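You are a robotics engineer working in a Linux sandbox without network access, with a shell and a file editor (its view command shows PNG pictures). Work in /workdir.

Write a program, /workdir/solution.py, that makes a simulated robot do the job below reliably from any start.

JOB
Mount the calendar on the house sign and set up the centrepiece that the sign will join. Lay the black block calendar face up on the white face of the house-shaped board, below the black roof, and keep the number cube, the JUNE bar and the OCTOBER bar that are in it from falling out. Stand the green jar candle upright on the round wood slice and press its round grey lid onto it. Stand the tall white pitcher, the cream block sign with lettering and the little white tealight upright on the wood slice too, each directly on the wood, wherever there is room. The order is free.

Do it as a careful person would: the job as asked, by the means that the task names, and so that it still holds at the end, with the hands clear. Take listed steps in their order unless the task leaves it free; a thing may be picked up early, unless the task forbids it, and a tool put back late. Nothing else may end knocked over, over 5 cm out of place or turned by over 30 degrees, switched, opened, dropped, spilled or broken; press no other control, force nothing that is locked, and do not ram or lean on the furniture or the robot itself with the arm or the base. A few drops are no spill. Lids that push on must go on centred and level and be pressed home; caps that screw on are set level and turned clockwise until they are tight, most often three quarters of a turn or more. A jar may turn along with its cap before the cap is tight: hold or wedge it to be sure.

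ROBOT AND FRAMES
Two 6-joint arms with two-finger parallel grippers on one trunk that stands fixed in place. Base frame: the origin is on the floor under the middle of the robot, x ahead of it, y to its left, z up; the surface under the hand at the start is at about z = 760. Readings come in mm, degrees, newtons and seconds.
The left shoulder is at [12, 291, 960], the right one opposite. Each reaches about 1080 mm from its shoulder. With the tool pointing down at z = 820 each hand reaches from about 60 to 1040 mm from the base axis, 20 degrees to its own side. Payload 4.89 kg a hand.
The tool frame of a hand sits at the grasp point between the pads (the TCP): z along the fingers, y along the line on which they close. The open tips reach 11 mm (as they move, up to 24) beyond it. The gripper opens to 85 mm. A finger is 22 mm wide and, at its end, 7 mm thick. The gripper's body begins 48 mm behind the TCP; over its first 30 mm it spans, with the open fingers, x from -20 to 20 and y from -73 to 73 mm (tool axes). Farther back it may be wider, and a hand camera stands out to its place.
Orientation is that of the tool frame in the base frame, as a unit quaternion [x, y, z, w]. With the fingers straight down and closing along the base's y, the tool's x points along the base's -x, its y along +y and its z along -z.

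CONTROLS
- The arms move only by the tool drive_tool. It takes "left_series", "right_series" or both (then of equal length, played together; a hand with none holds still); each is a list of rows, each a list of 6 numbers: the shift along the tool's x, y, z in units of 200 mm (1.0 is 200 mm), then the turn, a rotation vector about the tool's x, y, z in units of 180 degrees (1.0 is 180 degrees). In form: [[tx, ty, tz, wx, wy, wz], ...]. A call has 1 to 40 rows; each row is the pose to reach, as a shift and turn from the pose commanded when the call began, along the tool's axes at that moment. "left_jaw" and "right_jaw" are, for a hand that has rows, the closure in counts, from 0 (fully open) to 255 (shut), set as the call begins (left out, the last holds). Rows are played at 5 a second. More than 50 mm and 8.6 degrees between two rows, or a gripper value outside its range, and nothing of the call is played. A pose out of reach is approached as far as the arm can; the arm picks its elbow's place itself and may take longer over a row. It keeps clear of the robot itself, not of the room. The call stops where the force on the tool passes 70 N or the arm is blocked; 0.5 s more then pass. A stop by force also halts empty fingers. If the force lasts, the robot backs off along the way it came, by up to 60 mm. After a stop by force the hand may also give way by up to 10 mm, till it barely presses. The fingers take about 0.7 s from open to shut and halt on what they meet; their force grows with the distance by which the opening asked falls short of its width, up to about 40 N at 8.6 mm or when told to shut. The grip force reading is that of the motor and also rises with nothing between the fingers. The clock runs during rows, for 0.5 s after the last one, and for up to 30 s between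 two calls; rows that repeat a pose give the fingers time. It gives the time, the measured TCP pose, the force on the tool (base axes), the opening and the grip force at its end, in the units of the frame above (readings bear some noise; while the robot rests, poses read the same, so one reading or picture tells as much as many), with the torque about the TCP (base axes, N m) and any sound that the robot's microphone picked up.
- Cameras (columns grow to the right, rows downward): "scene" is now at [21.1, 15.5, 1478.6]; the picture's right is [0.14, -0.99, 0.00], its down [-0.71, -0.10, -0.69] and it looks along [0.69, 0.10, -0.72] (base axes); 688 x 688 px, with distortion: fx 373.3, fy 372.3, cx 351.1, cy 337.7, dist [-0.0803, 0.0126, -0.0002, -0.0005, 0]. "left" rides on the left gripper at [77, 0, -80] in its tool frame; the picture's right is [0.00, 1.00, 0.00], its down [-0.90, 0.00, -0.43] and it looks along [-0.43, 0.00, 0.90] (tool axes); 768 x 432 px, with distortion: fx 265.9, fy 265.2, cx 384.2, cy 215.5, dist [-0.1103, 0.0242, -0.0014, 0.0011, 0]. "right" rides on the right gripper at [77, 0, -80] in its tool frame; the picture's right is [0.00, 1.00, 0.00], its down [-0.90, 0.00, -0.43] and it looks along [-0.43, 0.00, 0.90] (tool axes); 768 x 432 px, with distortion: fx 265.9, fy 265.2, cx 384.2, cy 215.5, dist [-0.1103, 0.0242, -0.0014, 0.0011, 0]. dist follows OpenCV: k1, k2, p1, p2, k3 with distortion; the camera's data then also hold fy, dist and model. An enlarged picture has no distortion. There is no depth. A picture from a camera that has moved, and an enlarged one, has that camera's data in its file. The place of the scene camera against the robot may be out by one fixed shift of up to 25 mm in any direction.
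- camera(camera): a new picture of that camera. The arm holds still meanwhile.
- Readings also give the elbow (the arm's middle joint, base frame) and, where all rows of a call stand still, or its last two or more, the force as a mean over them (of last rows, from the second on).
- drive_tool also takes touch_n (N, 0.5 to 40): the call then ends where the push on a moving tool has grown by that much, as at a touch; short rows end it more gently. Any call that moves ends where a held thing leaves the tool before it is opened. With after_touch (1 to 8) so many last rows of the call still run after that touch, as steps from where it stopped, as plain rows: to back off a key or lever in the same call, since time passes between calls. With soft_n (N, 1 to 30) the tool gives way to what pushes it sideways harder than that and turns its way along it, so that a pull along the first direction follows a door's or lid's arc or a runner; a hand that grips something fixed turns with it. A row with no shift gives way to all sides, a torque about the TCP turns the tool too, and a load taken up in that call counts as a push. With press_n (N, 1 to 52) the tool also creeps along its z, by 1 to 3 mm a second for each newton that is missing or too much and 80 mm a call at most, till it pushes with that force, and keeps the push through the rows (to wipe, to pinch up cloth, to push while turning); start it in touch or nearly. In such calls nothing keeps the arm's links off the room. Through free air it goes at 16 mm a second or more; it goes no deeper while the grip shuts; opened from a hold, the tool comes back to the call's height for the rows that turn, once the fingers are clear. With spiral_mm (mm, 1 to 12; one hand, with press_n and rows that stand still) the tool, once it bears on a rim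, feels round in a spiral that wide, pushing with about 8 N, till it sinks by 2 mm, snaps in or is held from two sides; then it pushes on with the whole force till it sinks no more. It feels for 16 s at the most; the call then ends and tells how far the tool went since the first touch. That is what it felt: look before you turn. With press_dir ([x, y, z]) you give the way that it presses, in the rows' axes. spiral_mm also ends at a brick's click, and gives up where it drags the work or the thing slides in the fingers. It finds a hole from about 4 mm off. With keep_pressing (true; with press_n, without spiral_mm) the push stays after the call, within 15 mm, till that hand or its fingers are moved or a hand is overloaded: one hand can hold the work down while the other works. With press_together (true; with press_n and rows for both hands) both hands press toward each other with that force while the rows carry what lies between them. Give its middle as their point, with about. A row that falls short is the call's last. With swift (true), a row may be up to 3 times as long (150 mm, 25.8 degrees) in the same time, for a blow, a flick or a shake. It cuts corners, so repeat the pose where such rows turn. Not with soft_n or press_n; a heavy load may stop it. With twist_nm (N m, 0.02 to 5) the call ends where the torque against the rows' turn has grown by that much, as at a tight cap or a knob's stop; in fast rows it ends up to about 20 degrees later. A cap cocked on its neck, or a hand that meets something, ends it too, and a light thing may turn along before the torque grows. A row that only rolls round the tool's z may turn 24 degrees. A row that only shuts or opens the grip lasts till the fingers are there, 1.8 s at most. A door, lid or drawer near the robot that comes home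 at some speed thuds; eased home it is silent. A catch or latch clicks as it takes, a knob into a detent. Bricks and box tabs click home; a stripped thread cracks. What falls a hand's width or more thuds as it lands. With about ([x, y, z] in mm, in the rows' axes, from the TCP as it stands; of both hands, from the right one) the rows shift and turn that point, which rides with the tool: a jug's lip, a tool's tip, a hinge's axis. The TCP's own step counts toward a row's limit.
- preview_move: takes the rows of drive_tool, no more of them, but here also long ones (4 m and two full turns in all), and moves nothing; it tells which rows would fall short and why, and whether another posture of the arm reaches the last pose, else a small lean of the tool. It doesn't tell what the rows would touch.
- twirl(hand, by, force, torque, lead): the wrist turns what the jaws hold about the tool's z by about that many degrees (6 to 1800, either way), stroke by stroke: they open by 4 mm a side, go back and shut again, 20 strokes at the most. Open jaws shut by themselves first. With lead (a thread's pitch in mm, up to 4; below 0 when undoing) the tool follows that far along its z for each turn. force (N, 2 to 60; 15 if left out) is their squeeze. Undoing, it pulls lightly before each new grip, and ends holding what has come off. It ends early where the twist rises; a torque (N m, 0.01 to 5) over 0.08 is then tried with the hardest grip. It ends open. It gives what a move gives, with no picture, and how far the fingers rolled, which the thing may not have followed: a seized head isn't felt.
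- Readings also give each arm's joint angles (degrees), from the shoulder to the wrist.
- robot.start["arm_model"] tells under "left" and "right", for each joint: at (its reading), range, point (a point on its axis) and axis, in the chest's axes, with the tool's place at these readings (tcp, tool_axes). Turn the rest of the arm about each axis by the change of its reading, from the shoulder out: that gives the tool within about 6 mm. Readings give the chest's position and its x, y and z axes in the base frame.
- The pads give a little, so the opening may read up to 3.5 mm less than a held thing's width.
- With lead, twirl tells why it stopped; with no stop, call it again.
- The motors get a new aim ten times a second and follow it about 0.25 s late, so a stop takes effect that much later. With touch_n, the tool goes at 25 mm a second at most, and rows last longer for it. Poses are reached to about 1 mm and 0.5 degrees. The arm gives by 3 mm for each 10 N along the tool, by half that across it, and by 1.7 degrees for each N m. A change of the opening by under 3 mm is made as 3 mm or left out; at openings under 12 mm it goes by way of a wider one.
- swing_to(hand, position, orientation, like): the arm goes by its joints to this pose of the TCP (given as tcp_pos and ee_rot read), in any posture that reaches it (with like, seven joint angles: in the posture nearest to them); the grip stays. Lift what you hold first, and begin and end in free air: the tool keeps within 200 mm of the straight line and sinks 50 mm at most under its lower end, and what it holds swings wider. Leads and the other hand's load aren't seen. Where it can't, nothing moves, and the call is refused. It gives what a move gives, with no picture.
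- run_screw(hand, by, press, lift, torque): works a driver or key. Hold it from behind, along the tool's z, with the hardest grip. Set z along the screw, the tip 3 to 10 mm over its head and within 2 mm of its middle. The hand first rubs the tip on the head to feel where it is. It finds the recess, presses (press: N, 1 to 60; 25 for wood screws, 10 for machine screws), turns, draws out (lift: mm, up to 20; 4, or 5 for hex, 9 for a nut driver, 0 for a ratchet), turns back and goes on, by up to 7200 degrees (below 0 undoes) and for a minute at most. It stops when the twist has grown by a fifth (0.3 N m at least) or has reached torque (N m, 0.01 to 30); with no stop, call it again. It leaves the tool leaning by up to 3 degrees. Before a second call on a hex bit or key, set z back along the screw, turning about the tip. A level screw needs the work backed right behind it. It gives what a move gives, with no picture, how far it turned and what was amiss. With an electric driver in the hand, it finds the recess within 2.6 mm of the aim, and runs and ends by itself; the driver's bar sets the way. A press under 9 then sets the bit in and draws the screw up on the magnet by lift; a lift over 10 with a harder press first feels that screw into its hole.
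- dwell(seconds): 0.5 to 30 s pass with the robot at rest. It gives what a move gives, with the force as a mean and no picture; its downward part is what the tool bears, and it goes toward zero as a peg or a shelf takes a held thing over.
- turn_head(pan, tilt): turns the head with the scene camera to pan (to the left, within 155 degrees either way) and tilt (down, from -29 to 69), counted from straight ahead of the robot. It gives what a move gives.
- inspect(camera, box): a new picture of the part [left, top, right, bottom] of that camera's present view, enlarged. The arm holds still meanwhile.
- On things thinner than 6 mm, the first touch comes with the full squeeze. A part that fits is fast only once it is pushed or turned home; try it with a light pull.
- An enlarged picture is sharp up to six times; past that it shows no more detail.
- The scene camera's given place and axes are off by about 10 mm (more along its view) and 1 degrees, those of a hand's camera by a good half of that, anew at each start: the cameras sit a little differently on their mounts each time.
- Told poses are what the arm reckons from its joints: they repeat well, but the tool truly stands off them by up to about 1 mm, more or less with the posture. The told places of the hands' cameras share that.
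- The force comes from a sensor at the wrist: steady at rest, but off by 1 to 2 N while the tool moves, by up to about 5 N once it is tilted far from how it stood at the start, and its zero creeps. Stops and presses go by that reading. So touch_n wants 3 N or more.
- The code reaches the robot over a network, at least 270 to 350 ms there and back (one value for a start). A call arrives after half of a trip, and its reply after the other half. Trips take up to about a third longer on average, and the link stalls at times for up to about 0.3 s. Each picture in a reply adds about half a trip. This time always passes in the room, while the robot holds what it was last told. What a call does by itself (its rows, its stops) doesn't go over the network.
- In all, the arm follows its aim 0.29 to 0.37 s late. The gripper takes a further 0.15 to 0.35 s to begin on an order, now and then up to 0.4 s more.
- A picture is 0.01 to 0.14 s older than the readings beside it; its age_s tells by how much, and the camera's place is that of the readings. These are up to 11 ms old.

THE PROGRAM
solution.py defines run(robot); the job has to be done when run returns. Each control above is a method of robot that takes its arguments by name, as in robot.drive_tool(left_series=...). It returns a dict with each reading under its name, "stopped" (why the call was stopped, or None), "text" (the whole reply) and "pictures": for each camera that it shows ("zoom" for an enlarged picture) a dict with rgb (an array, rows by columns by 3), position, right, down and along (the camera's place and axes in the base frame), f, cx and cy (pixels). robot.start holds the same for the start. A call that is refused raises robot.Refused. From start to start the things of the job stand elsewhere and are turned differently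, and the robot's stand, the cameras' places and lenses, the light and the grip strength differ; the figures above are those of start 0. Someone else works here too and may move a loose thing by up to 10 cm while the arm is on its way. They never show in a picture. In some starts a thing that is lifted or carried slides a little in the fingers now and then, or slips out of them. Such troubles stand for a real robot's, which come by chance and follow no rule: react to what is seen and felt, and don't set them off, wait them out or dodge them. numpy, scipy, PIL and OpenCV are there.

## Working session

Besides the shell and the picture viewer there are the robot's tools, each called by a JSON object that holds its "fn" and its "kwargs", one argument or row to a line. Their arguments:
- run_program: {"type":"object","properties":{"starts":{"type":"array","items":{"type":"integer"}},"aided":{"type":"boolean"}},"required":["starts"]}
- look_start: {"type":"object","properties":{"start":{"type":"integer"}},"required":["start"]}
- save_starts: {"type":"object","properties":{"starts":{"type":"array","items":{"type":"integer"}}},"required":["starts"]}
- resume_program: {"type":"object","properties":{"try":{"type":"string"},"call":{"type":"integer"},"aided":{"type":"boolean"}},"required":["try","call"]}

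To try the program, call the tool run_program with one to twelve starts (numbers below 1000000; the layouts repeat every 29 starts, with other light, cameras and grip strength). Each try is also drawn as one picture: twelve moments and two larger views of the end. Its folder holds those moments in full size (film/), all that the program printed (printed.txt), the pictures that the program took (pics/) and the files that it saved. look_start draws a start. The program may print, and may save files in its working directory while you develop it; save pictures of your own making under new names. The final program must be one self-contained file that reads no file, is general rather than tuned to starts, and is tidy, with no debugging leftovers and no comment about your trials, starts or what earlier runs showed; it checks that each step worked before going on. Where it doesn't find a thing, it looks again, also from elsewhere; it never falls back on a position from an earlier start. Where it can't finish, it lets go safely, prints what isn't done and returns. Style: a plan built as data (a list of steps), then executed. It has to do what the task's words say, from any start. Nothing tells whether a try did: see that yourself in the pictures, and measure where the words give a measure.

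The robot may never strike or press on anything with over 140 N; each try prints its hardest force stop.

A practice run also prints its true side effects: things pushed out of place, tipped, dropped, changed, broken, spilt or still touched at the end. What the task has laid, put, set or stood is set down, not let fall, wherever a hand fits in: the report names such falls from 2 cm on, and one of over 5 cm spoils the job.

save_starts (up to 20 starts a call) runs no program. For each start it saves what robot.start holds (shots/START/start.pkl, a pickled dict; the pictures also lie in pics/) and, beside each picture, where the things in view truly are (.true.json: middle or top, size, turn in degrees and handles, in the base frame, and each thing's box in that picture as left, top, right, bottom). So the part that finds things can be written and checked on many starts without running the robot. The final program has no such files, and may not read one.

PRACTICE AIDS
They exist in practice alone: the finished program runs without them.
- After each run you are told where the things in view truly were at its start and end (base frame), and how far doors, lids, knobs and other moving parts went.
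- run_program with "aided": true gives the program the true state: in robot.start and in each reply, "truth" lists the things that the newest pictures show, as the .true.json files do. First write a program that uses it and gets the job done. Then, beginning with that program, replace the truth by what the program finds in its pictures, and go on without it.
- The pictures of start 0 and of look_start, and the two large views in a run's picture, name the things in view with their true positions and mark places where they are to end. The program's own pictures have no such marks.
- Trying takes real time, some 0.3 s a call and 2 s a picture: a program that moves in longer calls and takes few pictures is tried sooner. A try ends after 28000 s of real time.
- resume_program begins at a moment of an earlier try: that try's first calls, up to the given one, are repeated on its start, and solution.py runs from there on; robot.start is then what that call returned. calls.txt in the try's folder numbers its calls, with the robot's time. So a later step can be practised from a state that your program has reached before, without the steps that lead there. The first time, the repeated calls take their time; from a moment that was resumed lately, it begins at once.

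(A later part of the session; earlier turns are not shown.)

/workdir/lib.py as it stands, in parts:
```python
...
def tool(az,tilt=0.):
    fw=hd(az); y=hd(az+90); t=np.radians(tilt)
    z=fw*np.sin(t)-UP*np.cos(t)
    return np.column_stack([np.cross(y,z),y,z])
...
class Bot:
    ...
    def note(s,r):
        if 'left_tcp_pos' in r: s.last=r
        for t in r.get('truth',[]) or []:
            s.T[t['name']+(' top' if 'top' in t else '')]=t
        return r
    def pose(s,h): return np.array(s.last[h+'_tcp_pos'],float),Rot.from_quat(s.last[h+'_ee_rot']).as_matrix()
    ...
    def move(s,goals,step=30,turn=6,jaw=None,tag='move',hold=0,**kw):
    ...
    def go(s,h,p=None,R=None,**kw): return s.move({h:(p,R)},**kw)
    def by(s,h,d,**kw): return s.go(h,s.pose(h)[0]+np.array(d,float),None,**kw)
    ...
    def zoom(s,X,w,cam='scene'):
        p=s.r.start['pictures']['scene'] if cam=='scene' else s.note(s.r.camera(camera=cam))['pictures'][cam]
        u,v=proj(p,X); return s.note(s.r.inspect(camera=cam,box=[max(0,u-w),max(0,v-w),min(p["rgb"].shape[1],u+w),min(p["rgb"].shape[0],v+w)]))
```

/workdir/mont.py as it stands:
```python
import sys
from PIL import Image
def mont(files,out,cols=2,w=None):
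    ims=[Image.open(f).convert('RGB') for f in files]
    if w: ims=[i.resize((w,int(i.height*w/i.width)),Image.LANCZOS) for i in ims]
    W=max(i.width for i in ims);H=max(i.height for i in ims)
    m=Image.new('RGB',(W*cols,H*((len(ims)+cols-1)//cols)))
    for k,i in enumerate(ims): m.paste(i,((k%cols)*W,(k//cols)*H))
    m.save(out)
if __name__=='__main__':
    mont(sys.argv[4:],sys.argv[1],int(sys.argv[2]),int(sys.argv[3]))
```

View /tmp/a.png

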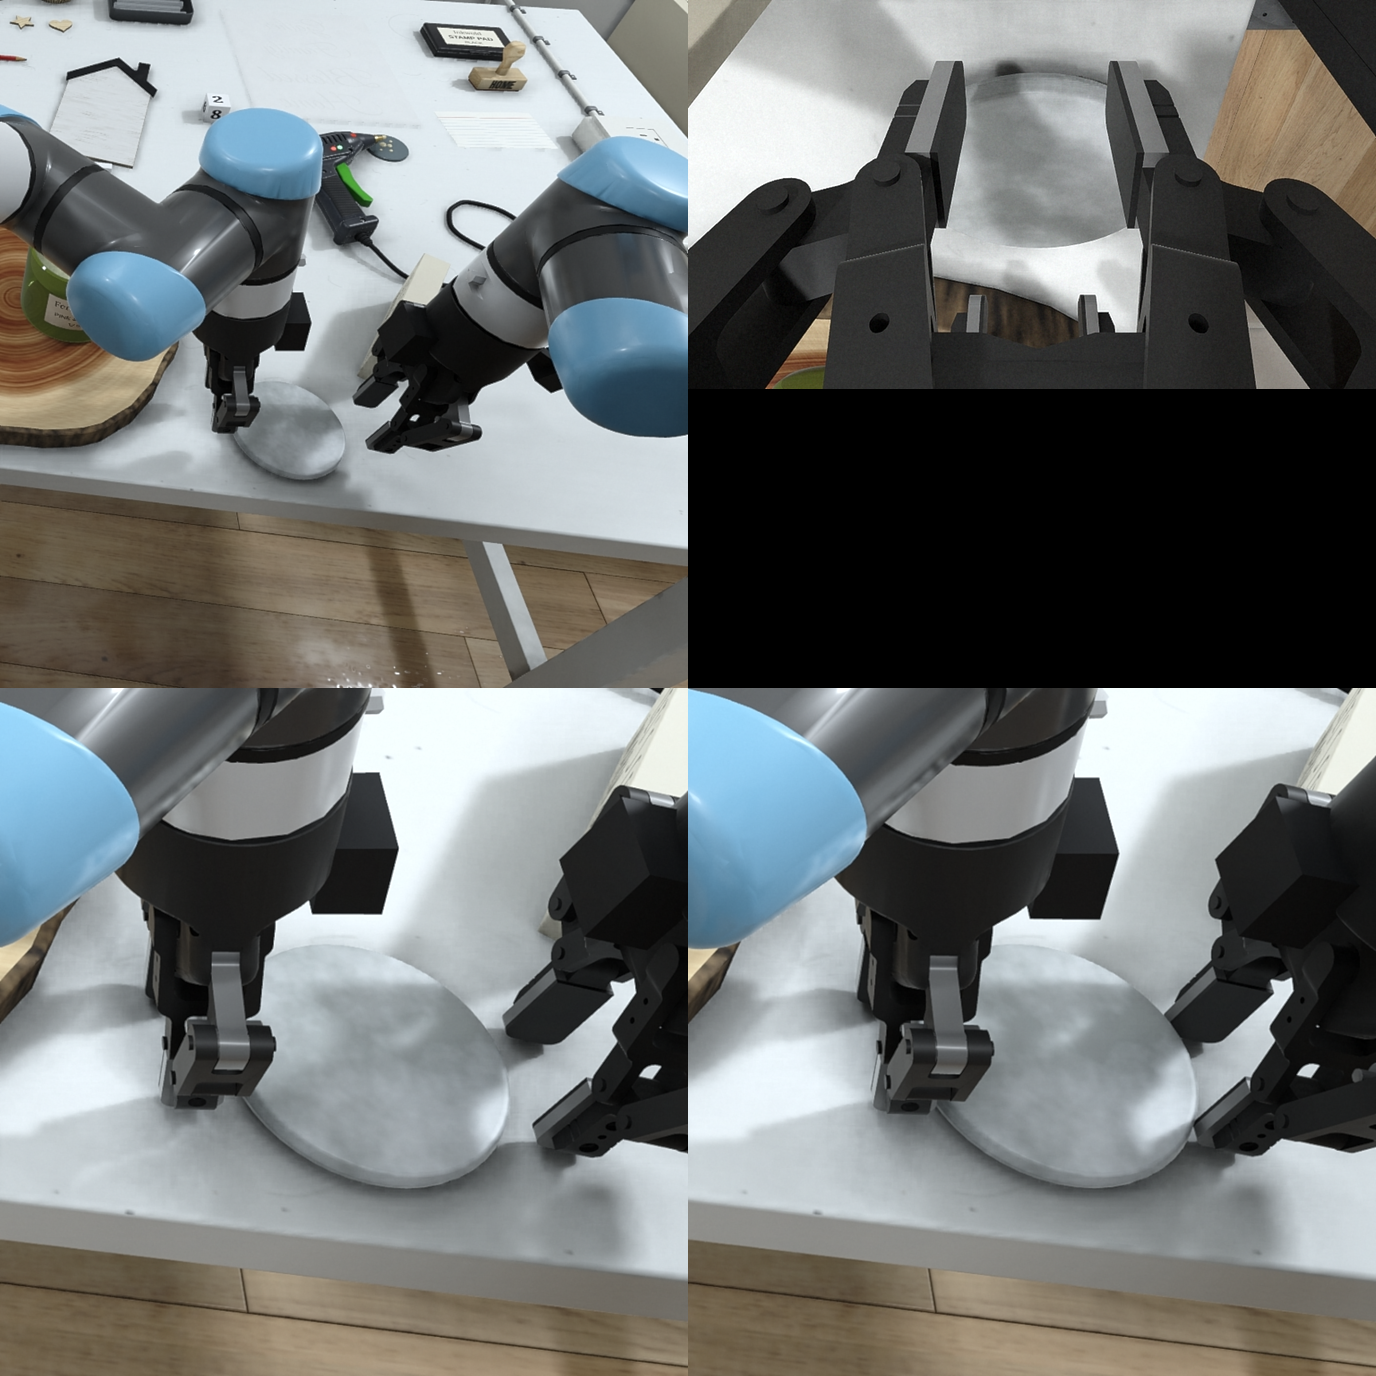

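```bash
cd /workdir; tail -3 runs/005_start0/calls.txt; cat > solution.py <<'E'
import sys; sys.path.insert(0,'/workdir')
from lib import *
import pickle
def run(robot):
    b=Bot(robot); T=b.T
    robot.start['pictures']=b.note(robot.camera(camera='scene'))['pictures']
    lid=np.array([510,-290,767.]); jar=np.array([619,-89,829.])
    H=('left','right')
    def both(d,press=12,**kw):
        pr,Rr=b.pose('right'); mid=(b.pose('left')[0]+pr)/2
        if press: kw.update(press_together=True,press_n=press,about=(Rr.T@(mid-pr)).tolist())
        b.move({h:(b.pose(h)[0]+np.array(d,float),None) for h in H},**kw)
    def mid(): return (b.pose('left')[0]+b.pose('right')[0])/2
    both([0,0,20],step=5,hold=2); b.zoom(mid()-[0,0,15],58); print(T['candle lid'])
    both([0,0,110],step=15,hold=2)
    d=jar-mid(); d[2]=0
    both(d,step=15,hold=2); b.zoom(mid()-[0,0,35],58); print(T['candle lid'])
    d=jar-np.array(T['candle lid']['centre']); d[2]=-10
    both(d,step=3,hold=2); b.zoom(mid()-[0,0,35],58); print(T['candle lid'])
    for k in range(6):
        both([0,0,-2],step=1,hold=3,press=0); b.note(robot.camera(camera='scene')); print(T['candle lid'],T['jar candle'])
        if sum(b.last[h+'_contact_force'][2] for h in H)>4: break
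    b.zoom(mid()-[0,0,35],58)
    b.move({h:(b.pose(h)[0]+np.array([0,s*15,0]),None) for h,s in zip(H,(1,-1))},step=2)
    b.zoom(mid()-[0,0,35],58); print(T['candle lid'],T['jar candle'])
E
```

```text
26 45.4 s drive_tool
27 48.0 s drive_tool
28 48.3 s inspect
```

{"fn": "resume_program", "kwargs": {
  "try": "005_start0",
  "call": 27,
  "aided": true
}}

```text
start 0: the program ran to its end; ended at 87 s after 23 calls; force stops 0; side effects: none; picture: runs/006_start0/film.png
truly, at the start (base frame, mm): block calendar middle [954.0, 70.0, 777.0], turned -145.0 degrees; house sign front top [965.0, -137.0, 765.0], turned -102.0 degrees; jar candle middle [650.0, -290.0, 804.0], turned -90.0 degrees; wood slice top [620.0, -30.0, 785.0], turned -90.0 degrees; white pitcher middle [559.0, 436.0, 890.0], turned -20.0 degrees; block sign middle [634.0, -417.0, 797.0], turned 149.0 degrees; tealight middle [739.0, -255.0, 768.0], turned 113.0 degrees; glue gun trigger middle [865.0, -428.0, 776.0], turned to -0.0 degrees (shut 0.0, open 17.0); glue gun middle [863.0, -439.0, 776.0], turned -67.0 degrees; candle lid middle [510.0, -290.0, 767.0], turned -90.0 degrees; loaded glue stick middle [884.0, -312.0, 776.0], slid to 0.0 (shut 0.0, open 126.0); wood slice middle [623.0, -30.0, 772.0], turned -90.0 degrees; glue gun cord middle [785.0, -609.0, 768.0]; wood offcut middle [769.0, 91.0, 764.0], turned -105.0 degrees; drip tile middle [959.0, -502.0, 762.0], turned -67.0 degrees; wood offcut middle [795.0, 143.0, 764.0], turned -50.0 degrees
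truly, at the end (base frame, mm): block calendar middle [954.0, 70.0, 777.0], turned -145.0 degrees; house sign front top [965.0, -137.0, 765.0], turned -102.0 degrees; jar candle middle [619.0, -89.0, 829.0], turned -89.0 degrees; wood slice top [620.0, -30.0, 785.0], turned -90.0 degrees; white pitcher middle [559.0, 436.0, 890.0], turned -20.0 degrees; block sign middle [634.0, -417.0, 797.0], turned 149.0 degrees; tealight middle [739.0, -255.0, 768.0], turned 113.0 degrees; wood offcut middle [769.0, 91.0, 764.0], turned -105.0 degrees; wood slice middle [623.0, -30.0, 772.0], turned -90.0 degrees; wood offcut middle [795.0, 143.0, 764.0], turned -50.0 degrees; blank plaque middle [785.0, 280.0, 766.0], turned -86.0 degrees; month bar middle [869.0, -118.0, 765.0], turned 87.0 degrees; month bar middle [937.0, 98.0, 777.0], turned -148.0 degrees; low digit cube middle [939.0, 125.0, 777.0], turned -145.0 degrees; month bar middle [937.0, 97.0, 768.0], turned -146.0 degrees; foam brush middle [916.0, 295.0, 766.0], turned 82.0 degrees
truly, parts that move: glue gun trigger turns from 0 (shut) to 17 (open) degrees: -0 at the start, -0 to -0 on the way, -0 at the end; loaded glue stick slides from 0 (shut) to 126 (open) mm: 0 at the start, 0 to 0 on the way, 0 at the end
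08, -0.11] w=40.5 g=0.2 stop=None
move           t=75.6 right p=[704.1, 34.2, 900.6] F=[0.4, -12.6, 3.3] T=[1.33, 0.04, 0.11] w=40.0 g=0.0 stop=None
{'name': 'candle lid', 'centre': [534.0, -245.0, 767.0], 'size': [102.0, 102.0, 14.0], 'yaw': -89.0, 'tilt': 0, 'foot_top_z': [760.0, 774.0]} {'name': 'jar candle', 'centre': [619.0, -89.0, 829.0], 'size': [100.0, 100.0, 88.0], 'yaw': -89.0, 'tilt': 0, 'foot_top_z': [785.0, 873.0]}
move           t=78.0 left p=[702.9, 103.0, 896.6] F=[-0.1, 11.3, -3.4] T=[-0.92, -0.08, -0.07] w=40.5 g=0.0 stop=None
move           t=78.0 right p=[703.7, 34.1, 899.1] F=[-0.5, -11.8, 3.0] T=[1.25, -0.03, 0.08] w=40.0 g=0.0 stop=None
{'name': 'candle lid', 'centre': [534.0, -245.0, 767.0], 'size': [102.0, 102.0, 14.0], 'yaw': -89.0, 'tilt': 0, 'foot_top_z': [760.0, 774.0]} {'name': 'jar candle', 'centre': [619.0, -89.0, 829.0], 'size': [100.0, 100.0, 88.0], 'yaw': -89.0, 'tilt': 0, 'foot_top_z': [785.0, 873.0]}
move           t=80.4 left p=[702.7, 102.6, 894.5] F=[-0.2, 11.5, -3.3] T=[-0.92, -0.09, -0.07] w=40.5 g=0.1 stop=None
move           t=80.4 right p=[703.6, 33.9, 897.0] F=[-0.2, -11.8, 3.6] T=[1.21, 0.03, 0.1] w=40.0 g=0.0 stop=None
{'name': 'candle lid', 'centre': [534.0, -245.0, 767.0], 'size': [102.0, 102.0, 14.0], 'yaw': -89.0, 'tilt': 0, 'foot_top_z': [760.0, 774.0]} {'name': 'jar candle', 'centre': [619.0, -89.0, 829.0], 'size': [100.0, 100.0, 88.0], 'yaw': -89.0, 'tilt': 0, 'foot_top_z': [785.0, 873.0]}
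move           t=82.9 left p=[703.1, 102.8, 892.3] F=[0.6, 11.8, -3.6] T=[-0.95, -0.02, -0.07] w=40.5 g=0.0 stop=None
move           t=82.9 right p=[703.8, 33.9, 894.5] F=[-0.7, -12.5, 4.0] T=[1.31, 0.01, 0.11] w=40.0 g=0.1 stop=None
{'name': 'candle lid', 'centre': [534.0, -245.0, 767.0], 'size': [102.0, 102.0, 14.0], 'yaw': -89.0, 'tilt': 0, 'foot_top_z': [760.0, 774.0]} {'name': 'jar candle', 'centre': [619.0, -89.0, 829.0], 'size': [100.0, 100.0, 88.0], 'yaw': -89.0, 'tilt': 0, 'foot_top_z': [785.0, 873.0]}
move           t=86.3 left p=[702.1, 113.8, 894.7] F=[-0.2, -0.4, 0.3] T=[0.05, -0.04, -0.01] w=40.5 g=0.1 stop=None
move           t=86.3 right p=[703.1, 21.4, 892.5] F=[0.1, 0.3, -0.5] T=[-0.04, 0.01, 0.02] w=40.0 g=0.1 stop=None
{'name': 'candle lid', 'centre': [534.0, -245.0, 767.0], 'size': [102.0, 102.0, 14.0], 'yaw': -89.0, 'tilt': 0, 'foot_top_z': [760.0, 774.0]} {'name': 'jar candle', 'centre': [619.0, -89.0, 829.0], 'size': [100.0, 100.0, 88.0], 'yaw': -89.0, 'tilt': 0, 'foot_top_z': [785.0, 873.0]}
```

```bash
cd /workdir; cut -c1-170 runs/006_start0/printed.txt | head -14; python3 mont.py /tmp/a.png 2 500 $(ls runs/006_start0/pics/*zoom.png | head -2)
```

```text
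move           t=50.8 left p=[510.1, -229.3, 804.5] F=[-1.6, 12.4, -1.0] T=[0.2, 0.01, -0.29] w=40.8 g=0.3 stop=None
move           t=50.8 right p=[509.5, -349.8, 806.6] F=[2.0, -12.3, -1.8] T=[-0.21, 0.02, 0.08] w=40.5 g=1.7 stop=None
{'name': 'candle lid', 'centre': [510.0, -290.0, 787.0], 'size': [102.0, 102.0, 14.0], 'yaw': -89.0, 'tilt': 2, 'foot_top_z': [778.0, 795.0]}
move           t=54.3 left p=[509.8, -229.7, 914.3] F=[-1.3, 11.5, -1.0] T=[0.27, 0.06, -0.3] w=40.8 g=0.8 stop=None
move           t=54.3 right p=[510.1, -349.9, 916.3] F=[1.4, -12.0, -1.0] T=[-0.18, -0.06, 0.05] w=40.5 g=1.4 stop=None
move           t=58.9 left p=[618.5, -52.1, 914.3] F=[-1.3, 5.9, 0.3] T=[-0.53, -0.08, -0.1] w=40.5 g=0.0 stop=None
move           t=58.9 right p=[618.8, -123.6, 916.9] F=[0.9, -7.1, -1.1] T=[0.66, 0.0, 0.01] w=40.0 g=0.0 stop=None
       ['heard: thud']
{'name': 'candle lid', 'centre': [534.0, -245.0, 767.0], 'size': [102.0, 102.0, 14.0], 'yaw': -89.0, 'tilt': 0, 'foot_top_z': [760.0, 774.0]}
move           t=68.3 left p=[703.0, 102.7, 904.4] F=[0.7, 11.7, -4.6] T=[-0.94, -0.06, -0.06] w=40.5 g=0.1 stop=None
move           t=68.3 right p=[703.7, 34.3, 906.8] F=[-0.7, -12.5, 4.1] T=[1.33, 0.01, 0.12] w=40.0 g=0.0 stop=None
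{'name': 'candle lid', 'centre': [534.0, -245.0, 767.0], 'size': [102.0, 102.0, 14.0], 'yaw': -89.0, 'tilt': 0, 'foot_top_z': [760.0, 774.0]}
move           t=70.7 left p=[703.2, 102.9, 902.9] F=[0.0, 11.0, -4.9] T=[-0.84, -0.06, -0.09] w=40.5 g=0.0 stop=None
move           t=70.7 right p=[704.3, 34.0, 904.7] F=[-0.6, -11.4, 4.3] T=[1.22, -0.04, 0.09] w=40.0 g=0.1 stop=None
```

View /tmp/a.png

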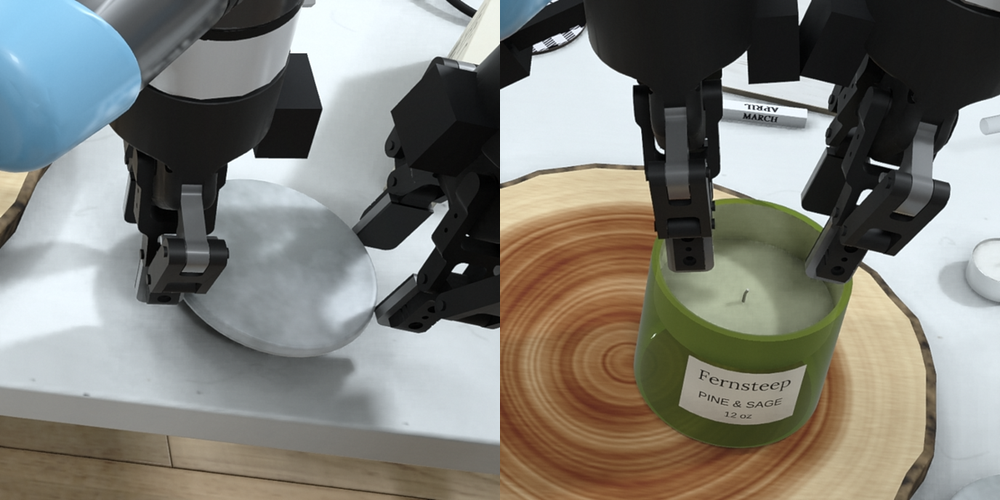

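```bash
cd /workdir; cat > solution.py <<'E'
import sys; sys.path.insert(0,'/workdir')
from lib import *
def run(robot):
    b=Bot(robot); T=b.T; b.show=lambda *a:None
    H=('left','right')
    def both(d,press=12,**kw):
        pr,Rr=b.pose('right'); mid=(b.pose('left')[0]+pr)/2
        if press: kw.update(press_together=True,press_n=press,about=(Rr.T@(mid-pr)).tolist())
        r=b.move({h:(b.pose(h)[0]+np.array(d,float),None) for h in H},**kw)
        print(d,press,kw.get('step'),'t',r['t'],'sep',np.round(b.pose('left')[0]-b.pose('right')[0],1),'F',r['left_contact_force'],r['right_contact_force'],r['stopped'],'thud' in r['text'])
        return np.linalg.norm(b.pose('left')[0]-b.pose('right')[0])>115
    def lid(): b.note(robot.camera(camera='scene')); t=T['candle lid']; print('   ',t['centre'],t['tilt'],t['yaw'],np.round((b.pose('left')[0]+b.pose('right')[0])/2,1))
    both([0,0,0],20,hold=4)
    both([0,0,35],20,step=5,hold=2); lid()
    for press,step in ((0,4),(0,8),(0,15),(20,4),(20,8),(20,15)):
        for s in (1,-1):
            if not both([s*30,s*60,0],press,step=step): return
        lid()
E
```

```text
(no output)
```

{"fn": "resume_program", "kwargs": {
  "try": "005_start0",
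  "call": 27,
  "aided": true
}}

```text
start 0: the program ran to its end; ended at 93 s after 20 calls; force stops 0; side effects: none; picture: runs/007_start0/film.png
truly, at the start (base frame, mm): block calendar middle [954.0, 70.0, 777.0], turned -145.0 degrees; house sign front top [965.0, -137.0, 765.0], turned -102.0 degrees; jar candle middle [650.0, -290.0, 804.0], turned -90.0 degrees; wood slice top [620.0, -30.0, 785.0], turned -90.0 degrees; white pitcher middle [559.0, 436.0, 890.0], turned -20.0 degrees; block sign middle [634.0, -417.0, 797.0], turned 149.0 degrees; tealight middle [739.0, -255.0, 768.0], turned 113.0 degrees; glue gun trigger middle [865.0, -428.0, 776.0], turned to -0.0 degrees (shut 0.0, open 17.0); glue gun middle [863.0, -439.0, 776.0], turned -67.0 degrees; candle lid middle [510.0, -290.0, 767.0], turned -90.0 degrees; loaded glue stick middle [884.0, -312.0, 776.0], slid to 0.0 (shut 0.0, open 126.0); wood slice middle [623.0, -30.0, 772.0], turned -90.0 degrees; glue gun cord middle [785.0, -609.0, 768.0]; wood offcut middle [769.0, 91.0, 764.0], turned -105.0 degrees; drip tile middle [959.0, -502.0, 762.0], turned -67.0 degrees; wood offcut middle [795.0, 143.0, 764.0], turned -50.0 degrees
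truly, at the end (base frame, mm): block calendar middle [954.0, 70.0, 777.0], turned -145.0 degrees; house sign front top [965.0, -137.0, 765.0], turned -102.0 degrees; jar candle middle [619.0, -89.0, 829.0], turned -89.0 degrees; wood slice top [620.0, -30.0, 785.0], turned -90.0 degrees; white pitcher middle [559.0, 436.0, 890.0], turned -20.0 degrees; block sign middle [634.0, -417.0, 797.0], turned 149.0 degrees; tealight middle [739.0, -255.0, 768.0], turned 113.0 degrees; candle lid middle [538.0, -234.0, 767.0], turned -92.0 degrees; wood slice middle [623.0, -30.0, 772.0], turned -90.0 degrees; glue gun middle [863.0, -439.0, 776.0], turned -67.0 degrees; month bar middle [869.0, -118.0, 765.0], turned 87.0 degrees; glue gun cord middle [785.0, -609.0, 768.0]
truly, parts that move: glue gun trigger turns from 0 (shut) to 17 (open) degrees: -0 at the start, -0 to -0 on the way, -0 at the end; loaded glue stick slides from 0 (shut) to 126 (open) mm: 0 at the start, 0 to 0 on the way, 0 at the end
[0, 0, 0] 20 None t 50.0 sep [-1.000e-01  1.199e+02 -3.000e-01] F [-1.9, 18.8, 3.3] [1.7, -18.7, -0.8] None False
[0, 0, 35] 20 5 t 53.0 sep [ -0.9 119.8  -3.8] F [-1.3, 19.1, -1.8] [1.2, -19.0, -0.8] None False
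    [510.0, -290.0, 801.0] 2 -89.0 [ 510.  -289.8  819.9]
[30, 60, 0] 0 4 t 57.8 sep [ -0.9 119.7  -5.7] F [-1.4, 19.5, -1.7] [1.7, -20.7, 0.5] None False
[-30, -60, 0] 0 4 t 62.9 sep [ -0.4 120.1  -2.5] F [-1.6, 19.8, 0.1] [1.5, -20.0, -0.5] None False
    [511.0, -290.0, 801.0] 2 -89.0 [ 510.3 -290.   819.8]
[30, 60, 0] 0 8 t 66.1 sep [ -0.5 119.9  -6. ] F [-1.9, 20.0, -0.2] [1.3, -20.6, 0.9] None False
[-30, -60, 0] 0 8 t 68.9 sep [ -0.8 119.7  -3.6] F [-1.5, 20.0, 0.3] [1.3, -19.9, 0.0] None False
    [511.0, -290.0, 801.0] 3 -89.0 [ 510.1 -289.5  820. ]
[30, 60, 0] 0 15 t 71.3 sep [ -0.7 119.7  -5.1] F [-1.7, 20.2, 0.3] [1.3, -20.8, 0.3] None False
[-30, -60, 0] 0 15 t 73.3 sep [ -0.6 119.6  -4.3] F [-1.3, 19.6, 0.1] [0.4, -19.5, 0.2] None False
    [511.0, -290.0, 801.0] 3 -89.0 [ 510.8 -289.8  819.8]
[30, 60, 0] 20 4 t 78.2 sep [ -0.3 119.9  -5.5] F [-1.8, 20.7, 0.1] [1.2, -21.5, 0.2] None False
[-30, -60, 0] 20 4 t 82.5 sep [ -0.6 119.8  -3.7] F [-2.0, 19.6, 0.2] [1.8, -19.8, 0.5] None False
    [512.0, -290.0, 801.0] 3 -90.0 [ 511.1 -289.6  819.8]
[30, 60, 0] 20 8 t 85.8 sep [ -0.3 121.   -3.9] F [-1.7, 9.6, 0.2] [1.6, -10.4, -1.0] None False
[-30, -60, 0] 20 8 t 88.5 sep [ -0.4 120.7  -2.8] F [-1.3, 9.4, 0.2] [1.4, -9.2, -0.7] None False
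    [511.0, -290.0, 801.0] 3 -90.0 [ 510.5 -289.8  819.8]
[30, 60, 0] 20 15 t 91.0 sep [  1.1 123.   -1.3] F [0.1, -0.2, 0.4] [-0.1, -0.2, -1.0] stopped in row 5 (left hand): the held thing left the tool; the commanded pose is now the measured one False
[-30, -60, 0] 20 15 t 93.0 sep [ 1.1 73.4 -1.2] F [-0.6, 5.7, 0.1] [-0.1, -5.0, -0.2] None False
```

```bash
cd /workdir
cat > solution.py <<'E'
import sys; sys.path.insert(0,'/workdir')
from lib import *
def run(robot):
    b=Bot(robot); T=b.T; b.show=lambda *a:None
    robot.start['pictures']=b.note(robot.camera(camera='scene'))['pictures']
    H=('left','right'); jar=np.array([619,-89,829.])
    def mid(): return (b.pose('left')[0]+b.pose('right')[0])/2
    def both(d,F=20,**kw):
        sep=b.pose('left')[0]-b.pose('right')[0]
        f=(b.last['left_contact_force'][1]-b.last['right_contact_force'][1])/2
        e=np.array([-sep[0]/2,np.clip((f-F)*0.17,-1.5,3),-sep[2]/2])
        r=b.move({h:(b.pose(h)[0]+np.array(d,float)+s*e,None) for h,s in zip(H,(1,-1))},**kw)
        print(np.round(d,1),'t',r['t'],'mid',np.round(mid(),1),'sep',np.round(b.pose('left')[0]-b.pose('right')[0],1),'F',r['left_contact_force'],r['right_contact_force'],r['stopped'],[l for l in r['text'].split('\n') if 'heard' in l])
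    def lid(): b.note(robot.camera(camera='scene')); t=T['candle lid']; print('   ',t['centre'],t['tilt'],t['foot_top_z'],T['jar candle']['centre'])
    both([0,0,0],hold=1)
    both([0,0,15],step=5,hold=1); lid()
    both([0,0,105],step=12)
    d=jar-mid(); d[2]=0
    both(d,step=12); lid()
    d=jar-mid(); d[2]=-3
    both(d,step=3,hold=1); lid();  b.zoom(mid()-[0,0,35],58)
    for k in range(8):
        both([0,0,-2],step=1,hold=2); lid()
        if sum(b.last[h+'_contact_force'][2] for h in H)>5: break
    b.zoom(mid()-[0,0,35],58)
    b.move({h:(b.pose(h)[0]+np.array([0,s*15,0]),None) for h,s in zip(H,(1,-1))},step=2)
    b.zoom(mid()-[0,0,35],58); lid()
E
```

```text
(no output)
```

{"fn": "resume_program", "kwargs": {
  "try": "005_start0",
  "call": 27,
  "aided": true
}}

```text
start 0: the program ran to its end; ended at 82 s after 26 calls; force stops 0; side effects: none; picture: runs/008_start0/film.png
truly, at the start (base frame, mm): block calendar middle [954.0, 70.0, 777.0], turned -145.0 degrees; house sign front top [965.0, -137.0, 765.0], turned -102.0 degrees; jar candle middle [650.0, -290.0, 804.0], turned -90.0 degrees; wood slice top [620.0, -30.0, 785.0], turned -90.0 degrees; white pitcher middle [559.0, 436.0, 890.0], turned -20.0 degrees; block sign middle [634.0, -417.0, 797.0], turned 149.0 degrees; tealight middle [739.0, -255.0, 768.0], turned 113.0 degrees; glue gun trigger middle [865.0, -428.0, 776.0], turned to -0.0 degrees (shut 0.0, open 17.0); glue gun middle [863.0, -439.0, 776.0], turned -67.0 degrees; candle lid middle [510.0, -290.0, 767.0], turned -90.0 degrees; loaded glue stick middle [884.0, -312.0, 776.0], slid to 0.0 (shut 0.0, open 126.0); wood slice middle [623.0, -30.0, 772.0], turned -90.0 degrees; glue gun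 cord middle [785.0, -609.0, 768.0]; wood offcut middle [769.0, 91.0, 764.0], turned -105.0 degrees; drip tile middle [959.0, -502.0, 762.0], turned -67.0 degrees; wood offcut middle [795.0, 143.0, 764.0], turned -50.0 degrees
truly, at the end (base frame, mm): block calendar middle [954.0, 70.0, 777.0], turned -145.0 degrees; house sign front top [965.0, -137.0, 765.0], turned -102.0 degrees; jar candle middle [619.0, -88.0, 829.0], turned -89.0 degrees; wood slice top [620.0, -30.0, 785.0], turned -90.0 degrees; white pitcher middle [559.0, 436.0, 890.0], turned -20.0 degrees; block sign middle [634.0, -417.0, 797.0], turned 149.0 degrees; tealight middle [739.0, -255.0, 768.0], turned 113.0 degrees; candle lid middle [620.0, -89.0, 877.0], turned -89.0 degrees; wood slice middle [623.0, -30.0, 772.0], turned -90.0 degrees; wood offcut middle [769.0, 91.0, 764.0], turned -105.0 degrees; wood offcut middle [795.0, 143.0, 764.0], turned -50.0 degrees; month bar middle [869.0, -118.0, 765.0], turned 87.0 degrees; loaded glue stick middle [884.0, -312.0, 776.0], slid to 0.0 (shut 0.0, open 126.0); month bar middle [937.0, 98.0, 777.0], turned -148.0 degrees; blank plaque middle [785.0, 280.0, 766.0], turned -86.0 degrees; low digit cube middle [939.0, 125.0, 777.0], turned -145.0 degrees
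truly, parts that move: glue gun trigger turns from 0 (shut) to 17 (open) degrees: -0 at the start, -0 to -0 on the way, -0 at the end; loaded glue stick slides from 0 (shut) to 126 (open) mm: 0 at the start, 0 to 0 on the way, 0 at the end
[0 0 0] t 49.9 mid [ 509.8 -289.6  786.2] sep [ -0.3 120.3   0.2] F [-1.1, 16.1, 2.6] [1.1, -15.5, -1.0] None []
[ 0  0 15] t 51.9 mid [ 510.  -289.4  800.2] sep [ -0.4 120.1  -3.2] F [-1.8, 15.5, -1.3] [1.7, -16.0, -0.4] None []
    [510.0, -289.0, 781.0] 2 [772.0, 791.0] [619.0, -89.0, 829.0]
[  0   0 105] t 55.1 mid [ 510.  -289.8  905. ] sep [1.000e-01 1.202e+02 5.000e-01] F [-2.2, 12.2, -0.2] [1.5, -12.3, -1.6] None []
[109.  200.8   0. ] t 60.1 mid [617.8 -88.5 904.9] sep [-1.000e-01  1.196e+02 -3.600e+00] F [-2.7, 14.8, -1.2] [2.6, -15.8, -0.4] None []
    [618.0, -88.0, 886.0] 3 [876.0, 896.0] [619.0, -89.0, 829.0]
[ 1.2 -0.5 -3. ] t 62.1 mid [619.3 -88.8 902. ] sep [-8.000e-01  1.198e+02  1.000e-01] F [-1.6, 16.0, -0.8] [1.1, -16.2, -0.7] None []
    [619.0, -89.0, 883.0] 0 [875.0, 891.0] [619.0, -89.0, 829.0]
[ 0  0 -2] t 65.0 mid [619.2 -88.6 900.6] sep [-1.000e-01  1.193e+02  3.000e-01] F [-2.2, 17.5, -0.3] [1.7, -17.7, -0.8] None []
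    [619.0, -88.0, 882.0] 0 [874.0, 889.0] [619.0, -89.0, 829.0]
[ 0  0 -2] t 67.4 mid [619.8 -88.8 898.2] sep [-3.000e-01  1.194e+02  1.000e-01] F [-2.6, 19.8, -0.1] [1.9, -20.2, -0.3] None []
    [620.0, -89.0, 879.0] 0 [871.0, 887.0] [619.0, -89.0, 829.0]
[ 0  0 -2] t 69.9 mid [619.3 -89.1 896.3] sep [ 1.000e-01  1.195e+02 -8.000e-01] F [-3.0, 20.0, 0.8] [1.4, -20.3, 0.0] None []
    [620.0, -89.0, 877.0] 1 [869.0, 886.0] [619.0, -89.0, 829.0]
[ 0  0 -2] t 73.1 mid [619.4 -89.  895.1] sep [ -0.2 119.2   0.8] F [-4.2, 18.7, 2.4] [2.6, -19.2, 1.8] None []
    [620.0, -89.0, 877.0] 0 [870.0, 884.0] [619.0, -89.0, 829.0]
[ 0  0 -2] t 75.5 mid [619.2 -88.6 893.7] sep [ -0.3 119.9  -0.8] F [-1.1, 2.9, 0.9] [-0.1, -2.6, 0.4] stopped in row 4 (left hand): the held thing left the tool; the commanded pose is now the measured one []
    [620.0, -89.0, 877.0] 0 [870.0, 884.0] [619.0, -88.0, 829.0]
[ 0  0 -2] t 77.9 mid [619.3 -88.6 893. ] sep [-1.000e-01  1.197e+02  1.000e-01] F [-1.9, 5.6, 3.1] [0.3, -6.3, 2.4] None []
    [620.0, -89.0, 877.0] 0 [870.0, 884.0] [619.0, -88.0, 829.0]
    [620.0, -89.0, 877.0] 0 [870.0, 884.0] [619.0, -88.0, 829.0]
```

```bash
cd /workdir; tail -3 runs/008_start0/calls.txt; python3 mont.py /tmp/a.png 3 600 $(ls runs/008_start0/pics/*zoom.png)
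```

```text
51 81.4 s drive_tool
52 81.7 s inspect
53 82.1 s camera
```

View /tmp/a.png

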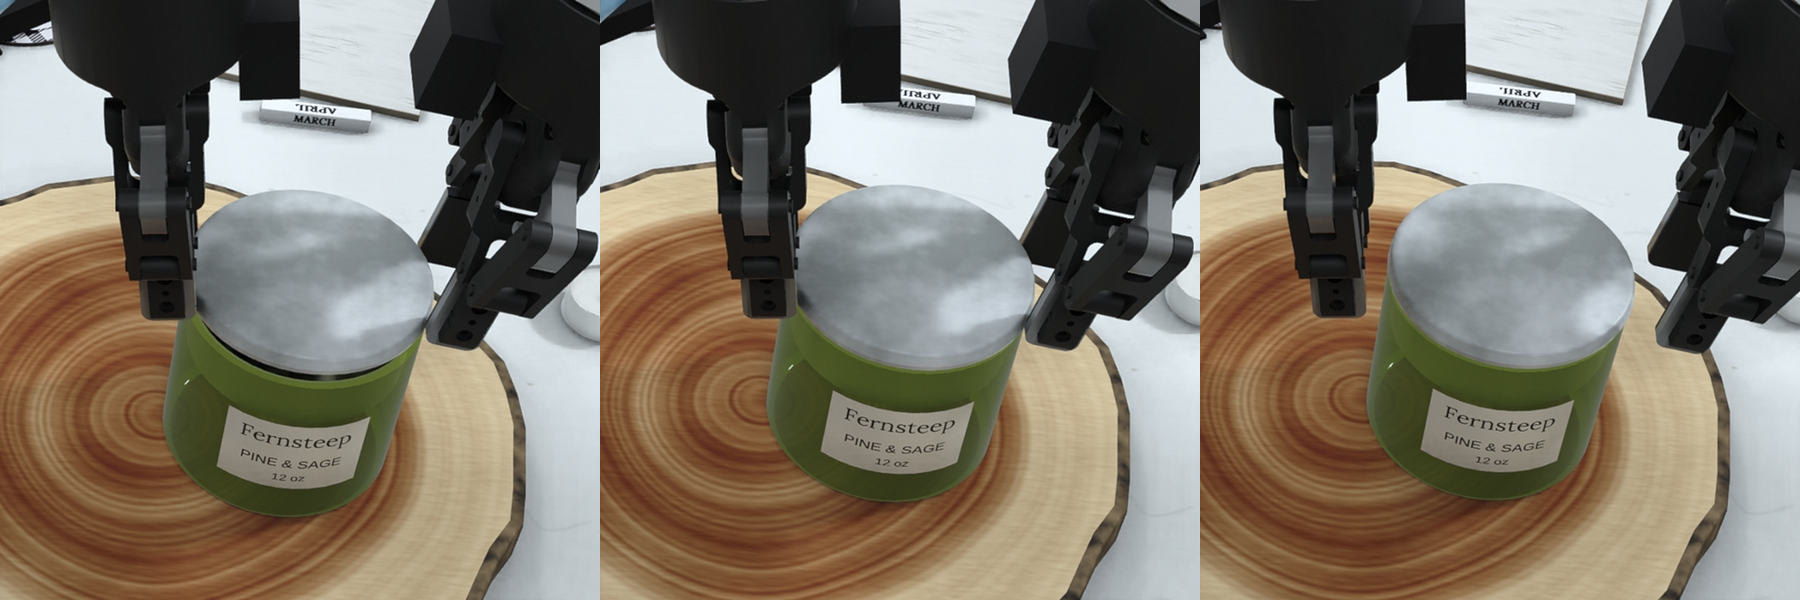

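```bash
cd /workdir; cat > solution.py <<'E'
import sys; sys.path.insert(0,'/workdir')
from lib import *
def run(robot):
    b=Bot(robot); T=b.T; b.show=lambda *a:None
    robot.start['pictures']=b.note(robot.camera(camera='scene'))['pictures']
    H=('left','right'); jar=np.array([619,-89,829.])
    def lid(): b.note(robot.camera(camera='scene')); t=T['candle lid']; print('   ',t['centre'],t['tilt'],t['foot_top_z'],T['jar candle']['centre'])
    b.move({'left':(b.pose('left')[0]+[0,150,120],None),'right':(b.pose('right')[0]+[0,0,60],None)})
    b.go('right',[619,-89,930],tool(60),jaw=0)
    b.go('right',[619,-89,890],touch_n=4,step=3)
    for k in range(14):
        r=b.by('right',[0,0,-1.5],hold=3)
        print(r['right_tcp_pos'],r['right_contact_force'],r['stopped'],[l for l in r['text'].split('\n') if 'heard' in l])
        if r['right_contact_force'][2]>50: break
    lid()
    b.by('right',[0,0,60]); lid(); b.zoom([619,-89,870],58)
E
```

```text
(no output)
```

{"fn": "resume_program", "kwargs": {
  "try": "008_start0",
  "call": 51,
  "aided": true
}}

```text
start 0: the program ran to its end; ended at 117 s after 22 calls; force stops 0; side effects: none; picture: runs/009_start0/film.png
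truly, at the start (base frame, mm): block calendar middle [954.0, 70.0, 777.0], turned -145.0 degrees; house sign front top [965.0, -137.0, 765.0], turned -102.0 degrees; jar candle middle [650.0, -290.0, 804.0], turned -90.0 degrees; wood slice top [620.0, -30.0, 785.0], turned -90.0 degrees; white pitcher middle [559.0, 436.0, 890.0], turned -20.0 degrees; block sign middle [634.0, -417.0, 797.0], turned 149.0 degrees; tealight middle [739.0, -255.0, 768.0], turned 113.0 degrees; glue gun trigger middle [865.0, -428.0, 776.0], turned to -0.0 degrees (shut 0.0, open 17.0); glue gun middle [863.0, -439.0, 776.0], turned -67.0 degrees; candle lid middle [510.0, -290.0, 767.0], turned -90.0 degrees; loaded glue stick middle [884.0, -312.0, 776.0], slid to 0.0 (shut 0.0, open 126.0); wood slice middle [623.0, -30.0, 772.0], turned -90.0 degrees; glue gun cord middle [785.0, -609.0, 768.0]; wood offcut middle [769.0, 91.0, 764.0], turned -105.0 degrees; drip tile middle [959.0, -502.0, 762.0], turned -67.0 degrees; wood offcut middle [795.0, 143.0, 764.0], turned -50.0 degrees
truly, at the end (base frame, mm): block calendar middle [954.0, 70.0, 777.0], turned -145.0 degrees; house sign front top [965.0, -137.0, 765.0], turned -102.0 degrees; jar candle middle [620.0, -88.0, 829.0], turned -89.0 degrees; wood slice top [620.0, -30.0, 785.0], turned -90.0 degrees; white pitcher middle [559.0, 436.0, 890.0], turned -20.0 degrees; block sign middle [634.0, -417.0, 797.0], turned 149.0 degrees; tealight middle [739.0, -255.0, 768.0], turned 113.0 degrees; candle lid middle [621.0, -88.0, 877.0], turned -89.0 degrees; wood slice middle [623.0, -30.0, 772.0], turned -90.0 degrees; wood offcut middle [769.0, 91.0, 764.0], turned -105.0 degrees; wood offcut middle [795.0, 143.0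, 764.0], turned -50.0 degrees; month bar middle [869.0, -118.0, 765.0], turned 87.0 degrees; blank plaque middle [785.0, 280.0, 766.0], turned -86.0 degrees; loaded glue stick middle [884.0, -312.0, 776.0], slid to 0.0 (shut 0.0, open 126.0); month bar middle [937.0, 98.0, 777.0], turned -148.0 degrees; low digit cube middle [939.0, 125.0, 777.0], turned -145.0 degrees
truly, parts that move: glue gun trigger turns from 0 (shut) to 17 (open) degrees: -0 at the start, -0 to -0 on the way, -0 at the end; loaded glue stick slides from 0 (shut) to 126 (open) mm: 0 at the start, 0 to 0 on the way, 0 at the end
[619.0, -89.2, 907.9] [0.1, 0.0, 2.4] None []
[619.0, -89.2, 907.8] [-0.4, -0.4, 6.8] None []
[619.1, -89.2, 907.8] [-1.0, -0.5, 9.2] None []
[619.1, -89.1, 907.8] [-2.0, -1.1, 13.1] None []
[619.2, -89.1, 907.8] [-2.6, -1.3, 15.3] None []
[619.3, -89.1, 907.8] [-3.4, -1.5, 19.6] None []
[619.2, -89.0, 907.8] [-1.6, -1.0, 21.3] None []
[619.3, -89.0, 907.7] [-2.3, -1.5, 25.4] None []
[619.3, -89.0, 907.7] [-2.8, -1.8, 27.7] None []
[619.4, -88.9, 907.7] [-3.5, -2.3, 31.7] None []
[619.5, -88.9, 907.7] [-4.0, -2.2, 33.9] None []
[619.7, -88.7, 907.5] [-4.8, -2.8, 38.3] None []
[619.9, -88.7, 907.5] [-5.2, -2.8, 40.4] None []
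[620.0, -88.7, 907.5] [-5.9, -3.4, 44.3] None []
    [621.0, -88.0, 877.0] 0 [870.0, 884.0] [620.0, -88.0, 829.0]
    [621.0, -88.0, 877.0] 0 [870.0, 884.0] [620.0, -88.0, 829.0]
```

```bash
cd /workdir; tail -4 runs/009_start0/calls.txt; cat > solution.py <<'E'
import sys; sys.path.insert(0,'/workdir')
from lib import *
def run(robot):
    b=Bot(robot); T=b.T; b.show=lambda *a:None
    robot.start['pictures']=b.note(robot.camera(camera='scene'))['pictures']
    H=('left','right'); jar=np.array(T['jar candle']['centre'])
    def lid(): b.note(robot.camera(camera='scene')); t=T['candle lid']; print('   ',t['centre'],t['tilt'],t['foot_top_z'],T['jar candle']['centre'])
    def mid(): return (b.pose('left')[0]+b.pose('right')[0])/2
    def both(d,F=20,**kw):
        sep=b.pose('left')[0]-b.pose('right')[0]
        f=(b.last['left_contact_force'][1]-b.last['right_contact_force'][1])/2
        e=np.array([-sep[0]/2,np.clip((f-F)*0.17,-1.5,3),-sep[2]/2])
        r=b.move({h:(b.pose(h)[0]+np.array(d,float)+s*e,None) for h,s in zip(H,(1,-1))},**kw)
        print(np.round(d,1),'mid',np.round(mid(),1),'sep',np.round(b.pose('left')[0]-b.pose('right')[0],1),'F',r['left_contact_force'],r['right_contact_force'],r['stopped'],[l for l in r['text'].split('\n') if 'heard' in l])
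    A={'left':(1,tool(-90,10)),'right':(-1,tool(90,10))}
    def at(c,r,z): return {h:(np.array([c[0],c[1]+s*r,z]),R) for h,(s,R) in A.items()}
    b.move(at(jar,150,980),jaw=85)
    b.move(at(jar,150,830))
    b.zoom(jar+[0,-50,44],64,'right')
    b.move(at(jar,150,897),jaw=40)
    b.move(at(jar,63,897),step=8)
    for k in range(4): both([0,0,0],hold=2)
    for k in range(5): both([0,0,2],hold=2)
    lid()
E
```

```text
70 114.5 s camera
71 116.2 s drive_tool
72 116.5 s camera
73 117.0 s inspect
```

{"fn": "resume_program", "kwargs": {
  "try": "009_start0",
  "call": 71,
  "aided": true
}}

```text
start 0: the program ran to its end; ended at 142 s after 17 calls; force stops 0; side effects: candle/cap is still touched; picture: runs/010_start0/film.png
truly, at the start (base frame, mm): block calendar middle [954.0, 70.0, 777.0], turned -145.0 degrees; house sign front top [965.0, -137.0, 765.0], turned -102.0 degrees; jar candle middle [650.0, -290.0, 804.0], turned -90.0 degrees; wood slice top [620.0, -30.0, 785.0], turned -90.0 degrees; white pitcher middle [559.0, 436.0, 890.0], turned -20.0 degrees; block sign middle [634.0, -417.0, 797.0], turned 149.0 degrees; tealight middle [739.0, -255.0, 768.0], turned 113.0 degrees; glue gun trigger middle [865.0, -428.0, 776.0], turned to -0.0 degrees (shut 0.0, open 17.0); glue gun middle [863.0, -439.0, 776.0], turned -67.0 degrees; candle lid middle [510.0, -290.0, 767.0], turned -90.0 degrees; loaded glue stick middle [884.0, -312.0, 776.0], slid to 0.0 (shut 0.0, open 126.0); wood slice middle [623.0, -30.0, 772.0], turned -90.0 degrees; glue gun cord middle [785.0, -609.0, 768.0]; wood offcut middle [769.0, 91.0, 764.0], turned -105.0 degrees; drip tile middle [959.0, -502.0, 762.0], turned -67.0 degrees; wood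 offcut middle [795.0, 143.0, 764.0], turned -50.0 degrees
truly, at the end (base frame, mm): block calendar middle [954.0, 70.0, 777.0], turned -145.0 degrees; house sign front top [965.0, -137.0, 765.0], turned -102.0 degrees; jar candle middle [620.0, -88.0, 829.0], turned -88.0 degrees; wood slice top [620.0, -30.0, 785.0], turned -90.0 degrees; white pitcher middle [559.0, 436.0, 890.0], turned -20.0 degrees; block sign middle [634.0, -417.0, 797.0], turned 149.0 degrees; tealight middle [739.0, -255.0, 768.0], turned 113.0 degrees; candle lid middle [621.0, -88.0, 885.0], turned -88.0 degrees; wood slice middle [623.0, -30.0, 772.0], turned -90.0 degrees; wood offcut middle [769.0, 91.0, 764.0], turned -105.0 degrees; wood offcut middle [795.0, 143.0, 764.0], turned -50.0 degrees; month bar middle [869.0, -118.0, 765.0], turned 87.0 degrees; loaded glue stick middle [884.0, -312.0, 776.0], slid to 0.0 (shut 0.0, open 126.0); month bar middle [937.0, 98.0, 777.0], turned -148.0 degrees; low digit cube middle [939.0, 125.0, 777.0], turned -145.0 degrees; blank plaque middle [785.0, 280.0, 766.0], turned -86.0 degrees
truly, parts that move: glue gun trigger turns from 0 (shut) to 17 (open) degrees: -0 at the start, -0 to -0 on the way, -0 at the end; loaded glue stick slides from 0 (shut) to 126 (open) mm: 0 at the start, 0 to 0 on the way, 0 at the end
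[0 0 0] mid [620.1 -87.6 896.8] sep [ -0.4 123.3  -0.7] F [0.1, 0.2, 0.2] [0.0, -0.3, 0.1] None []
[0 0 0] mid [620.4 -88.  897.2] sep [-1.000e-01  1.211e+02  6.000e-01] F [-0.1, 1.6, 0.1] [0.5, -2.8, 1.8] None []
[0 0 0] mid [620.5 -88.2 897.2] sep [ -0.4 120.3   0.5] F [-0.8, 3.8, 2.0] [1.6, -5.8, 0.1] None []
[0 0 0] mid [620.7 -88.2 897.2] sep [  0.  119.8   0.5] F [-2.3, 9.3, 3.2] [1.4, -9.4, 0.4] None []
[0 0 2] mid [620.4 -88.  897.6] sep [-3.000e-01  1.197e+02  1.000e-01] F [-1.7, 12.9, -0.1] [2.7, -13.3, -3.1] None []
[0 0 2] mid [620.4 -88.  900. ] sep [ -0.3 119.3  -1.9] F [-2.7, 16.8, -0.8] [2.1, -17.5, -0.9] None ['heard: pop']
[0 0 2] mid [620.2 -88.3 901.8] sep [-3.000e-01  1.192e+02  1.000e-01] F [-3.5, 17.5, -0.7] [2.9, -18.4, -1.0] None []
[0 0 2] mid [620.6 -88.1 903.4] sep [ -0.2 119.    0.2] F [-3.9, 18.8, -0.7] [3.6, -19.2, -1.1] None []
[0 0 2] mid [620.7 -88.  905.8] sep [-2.000e-01  1.191e+02 -1.000e-01] F [-3.2, 18.5, -0.6] [3.4, -19.0, -1.4] None []
    [621.0, -88.0, 885.0] 0 [878.0, 893.0] [620.0, -88.0, 829.0]
```

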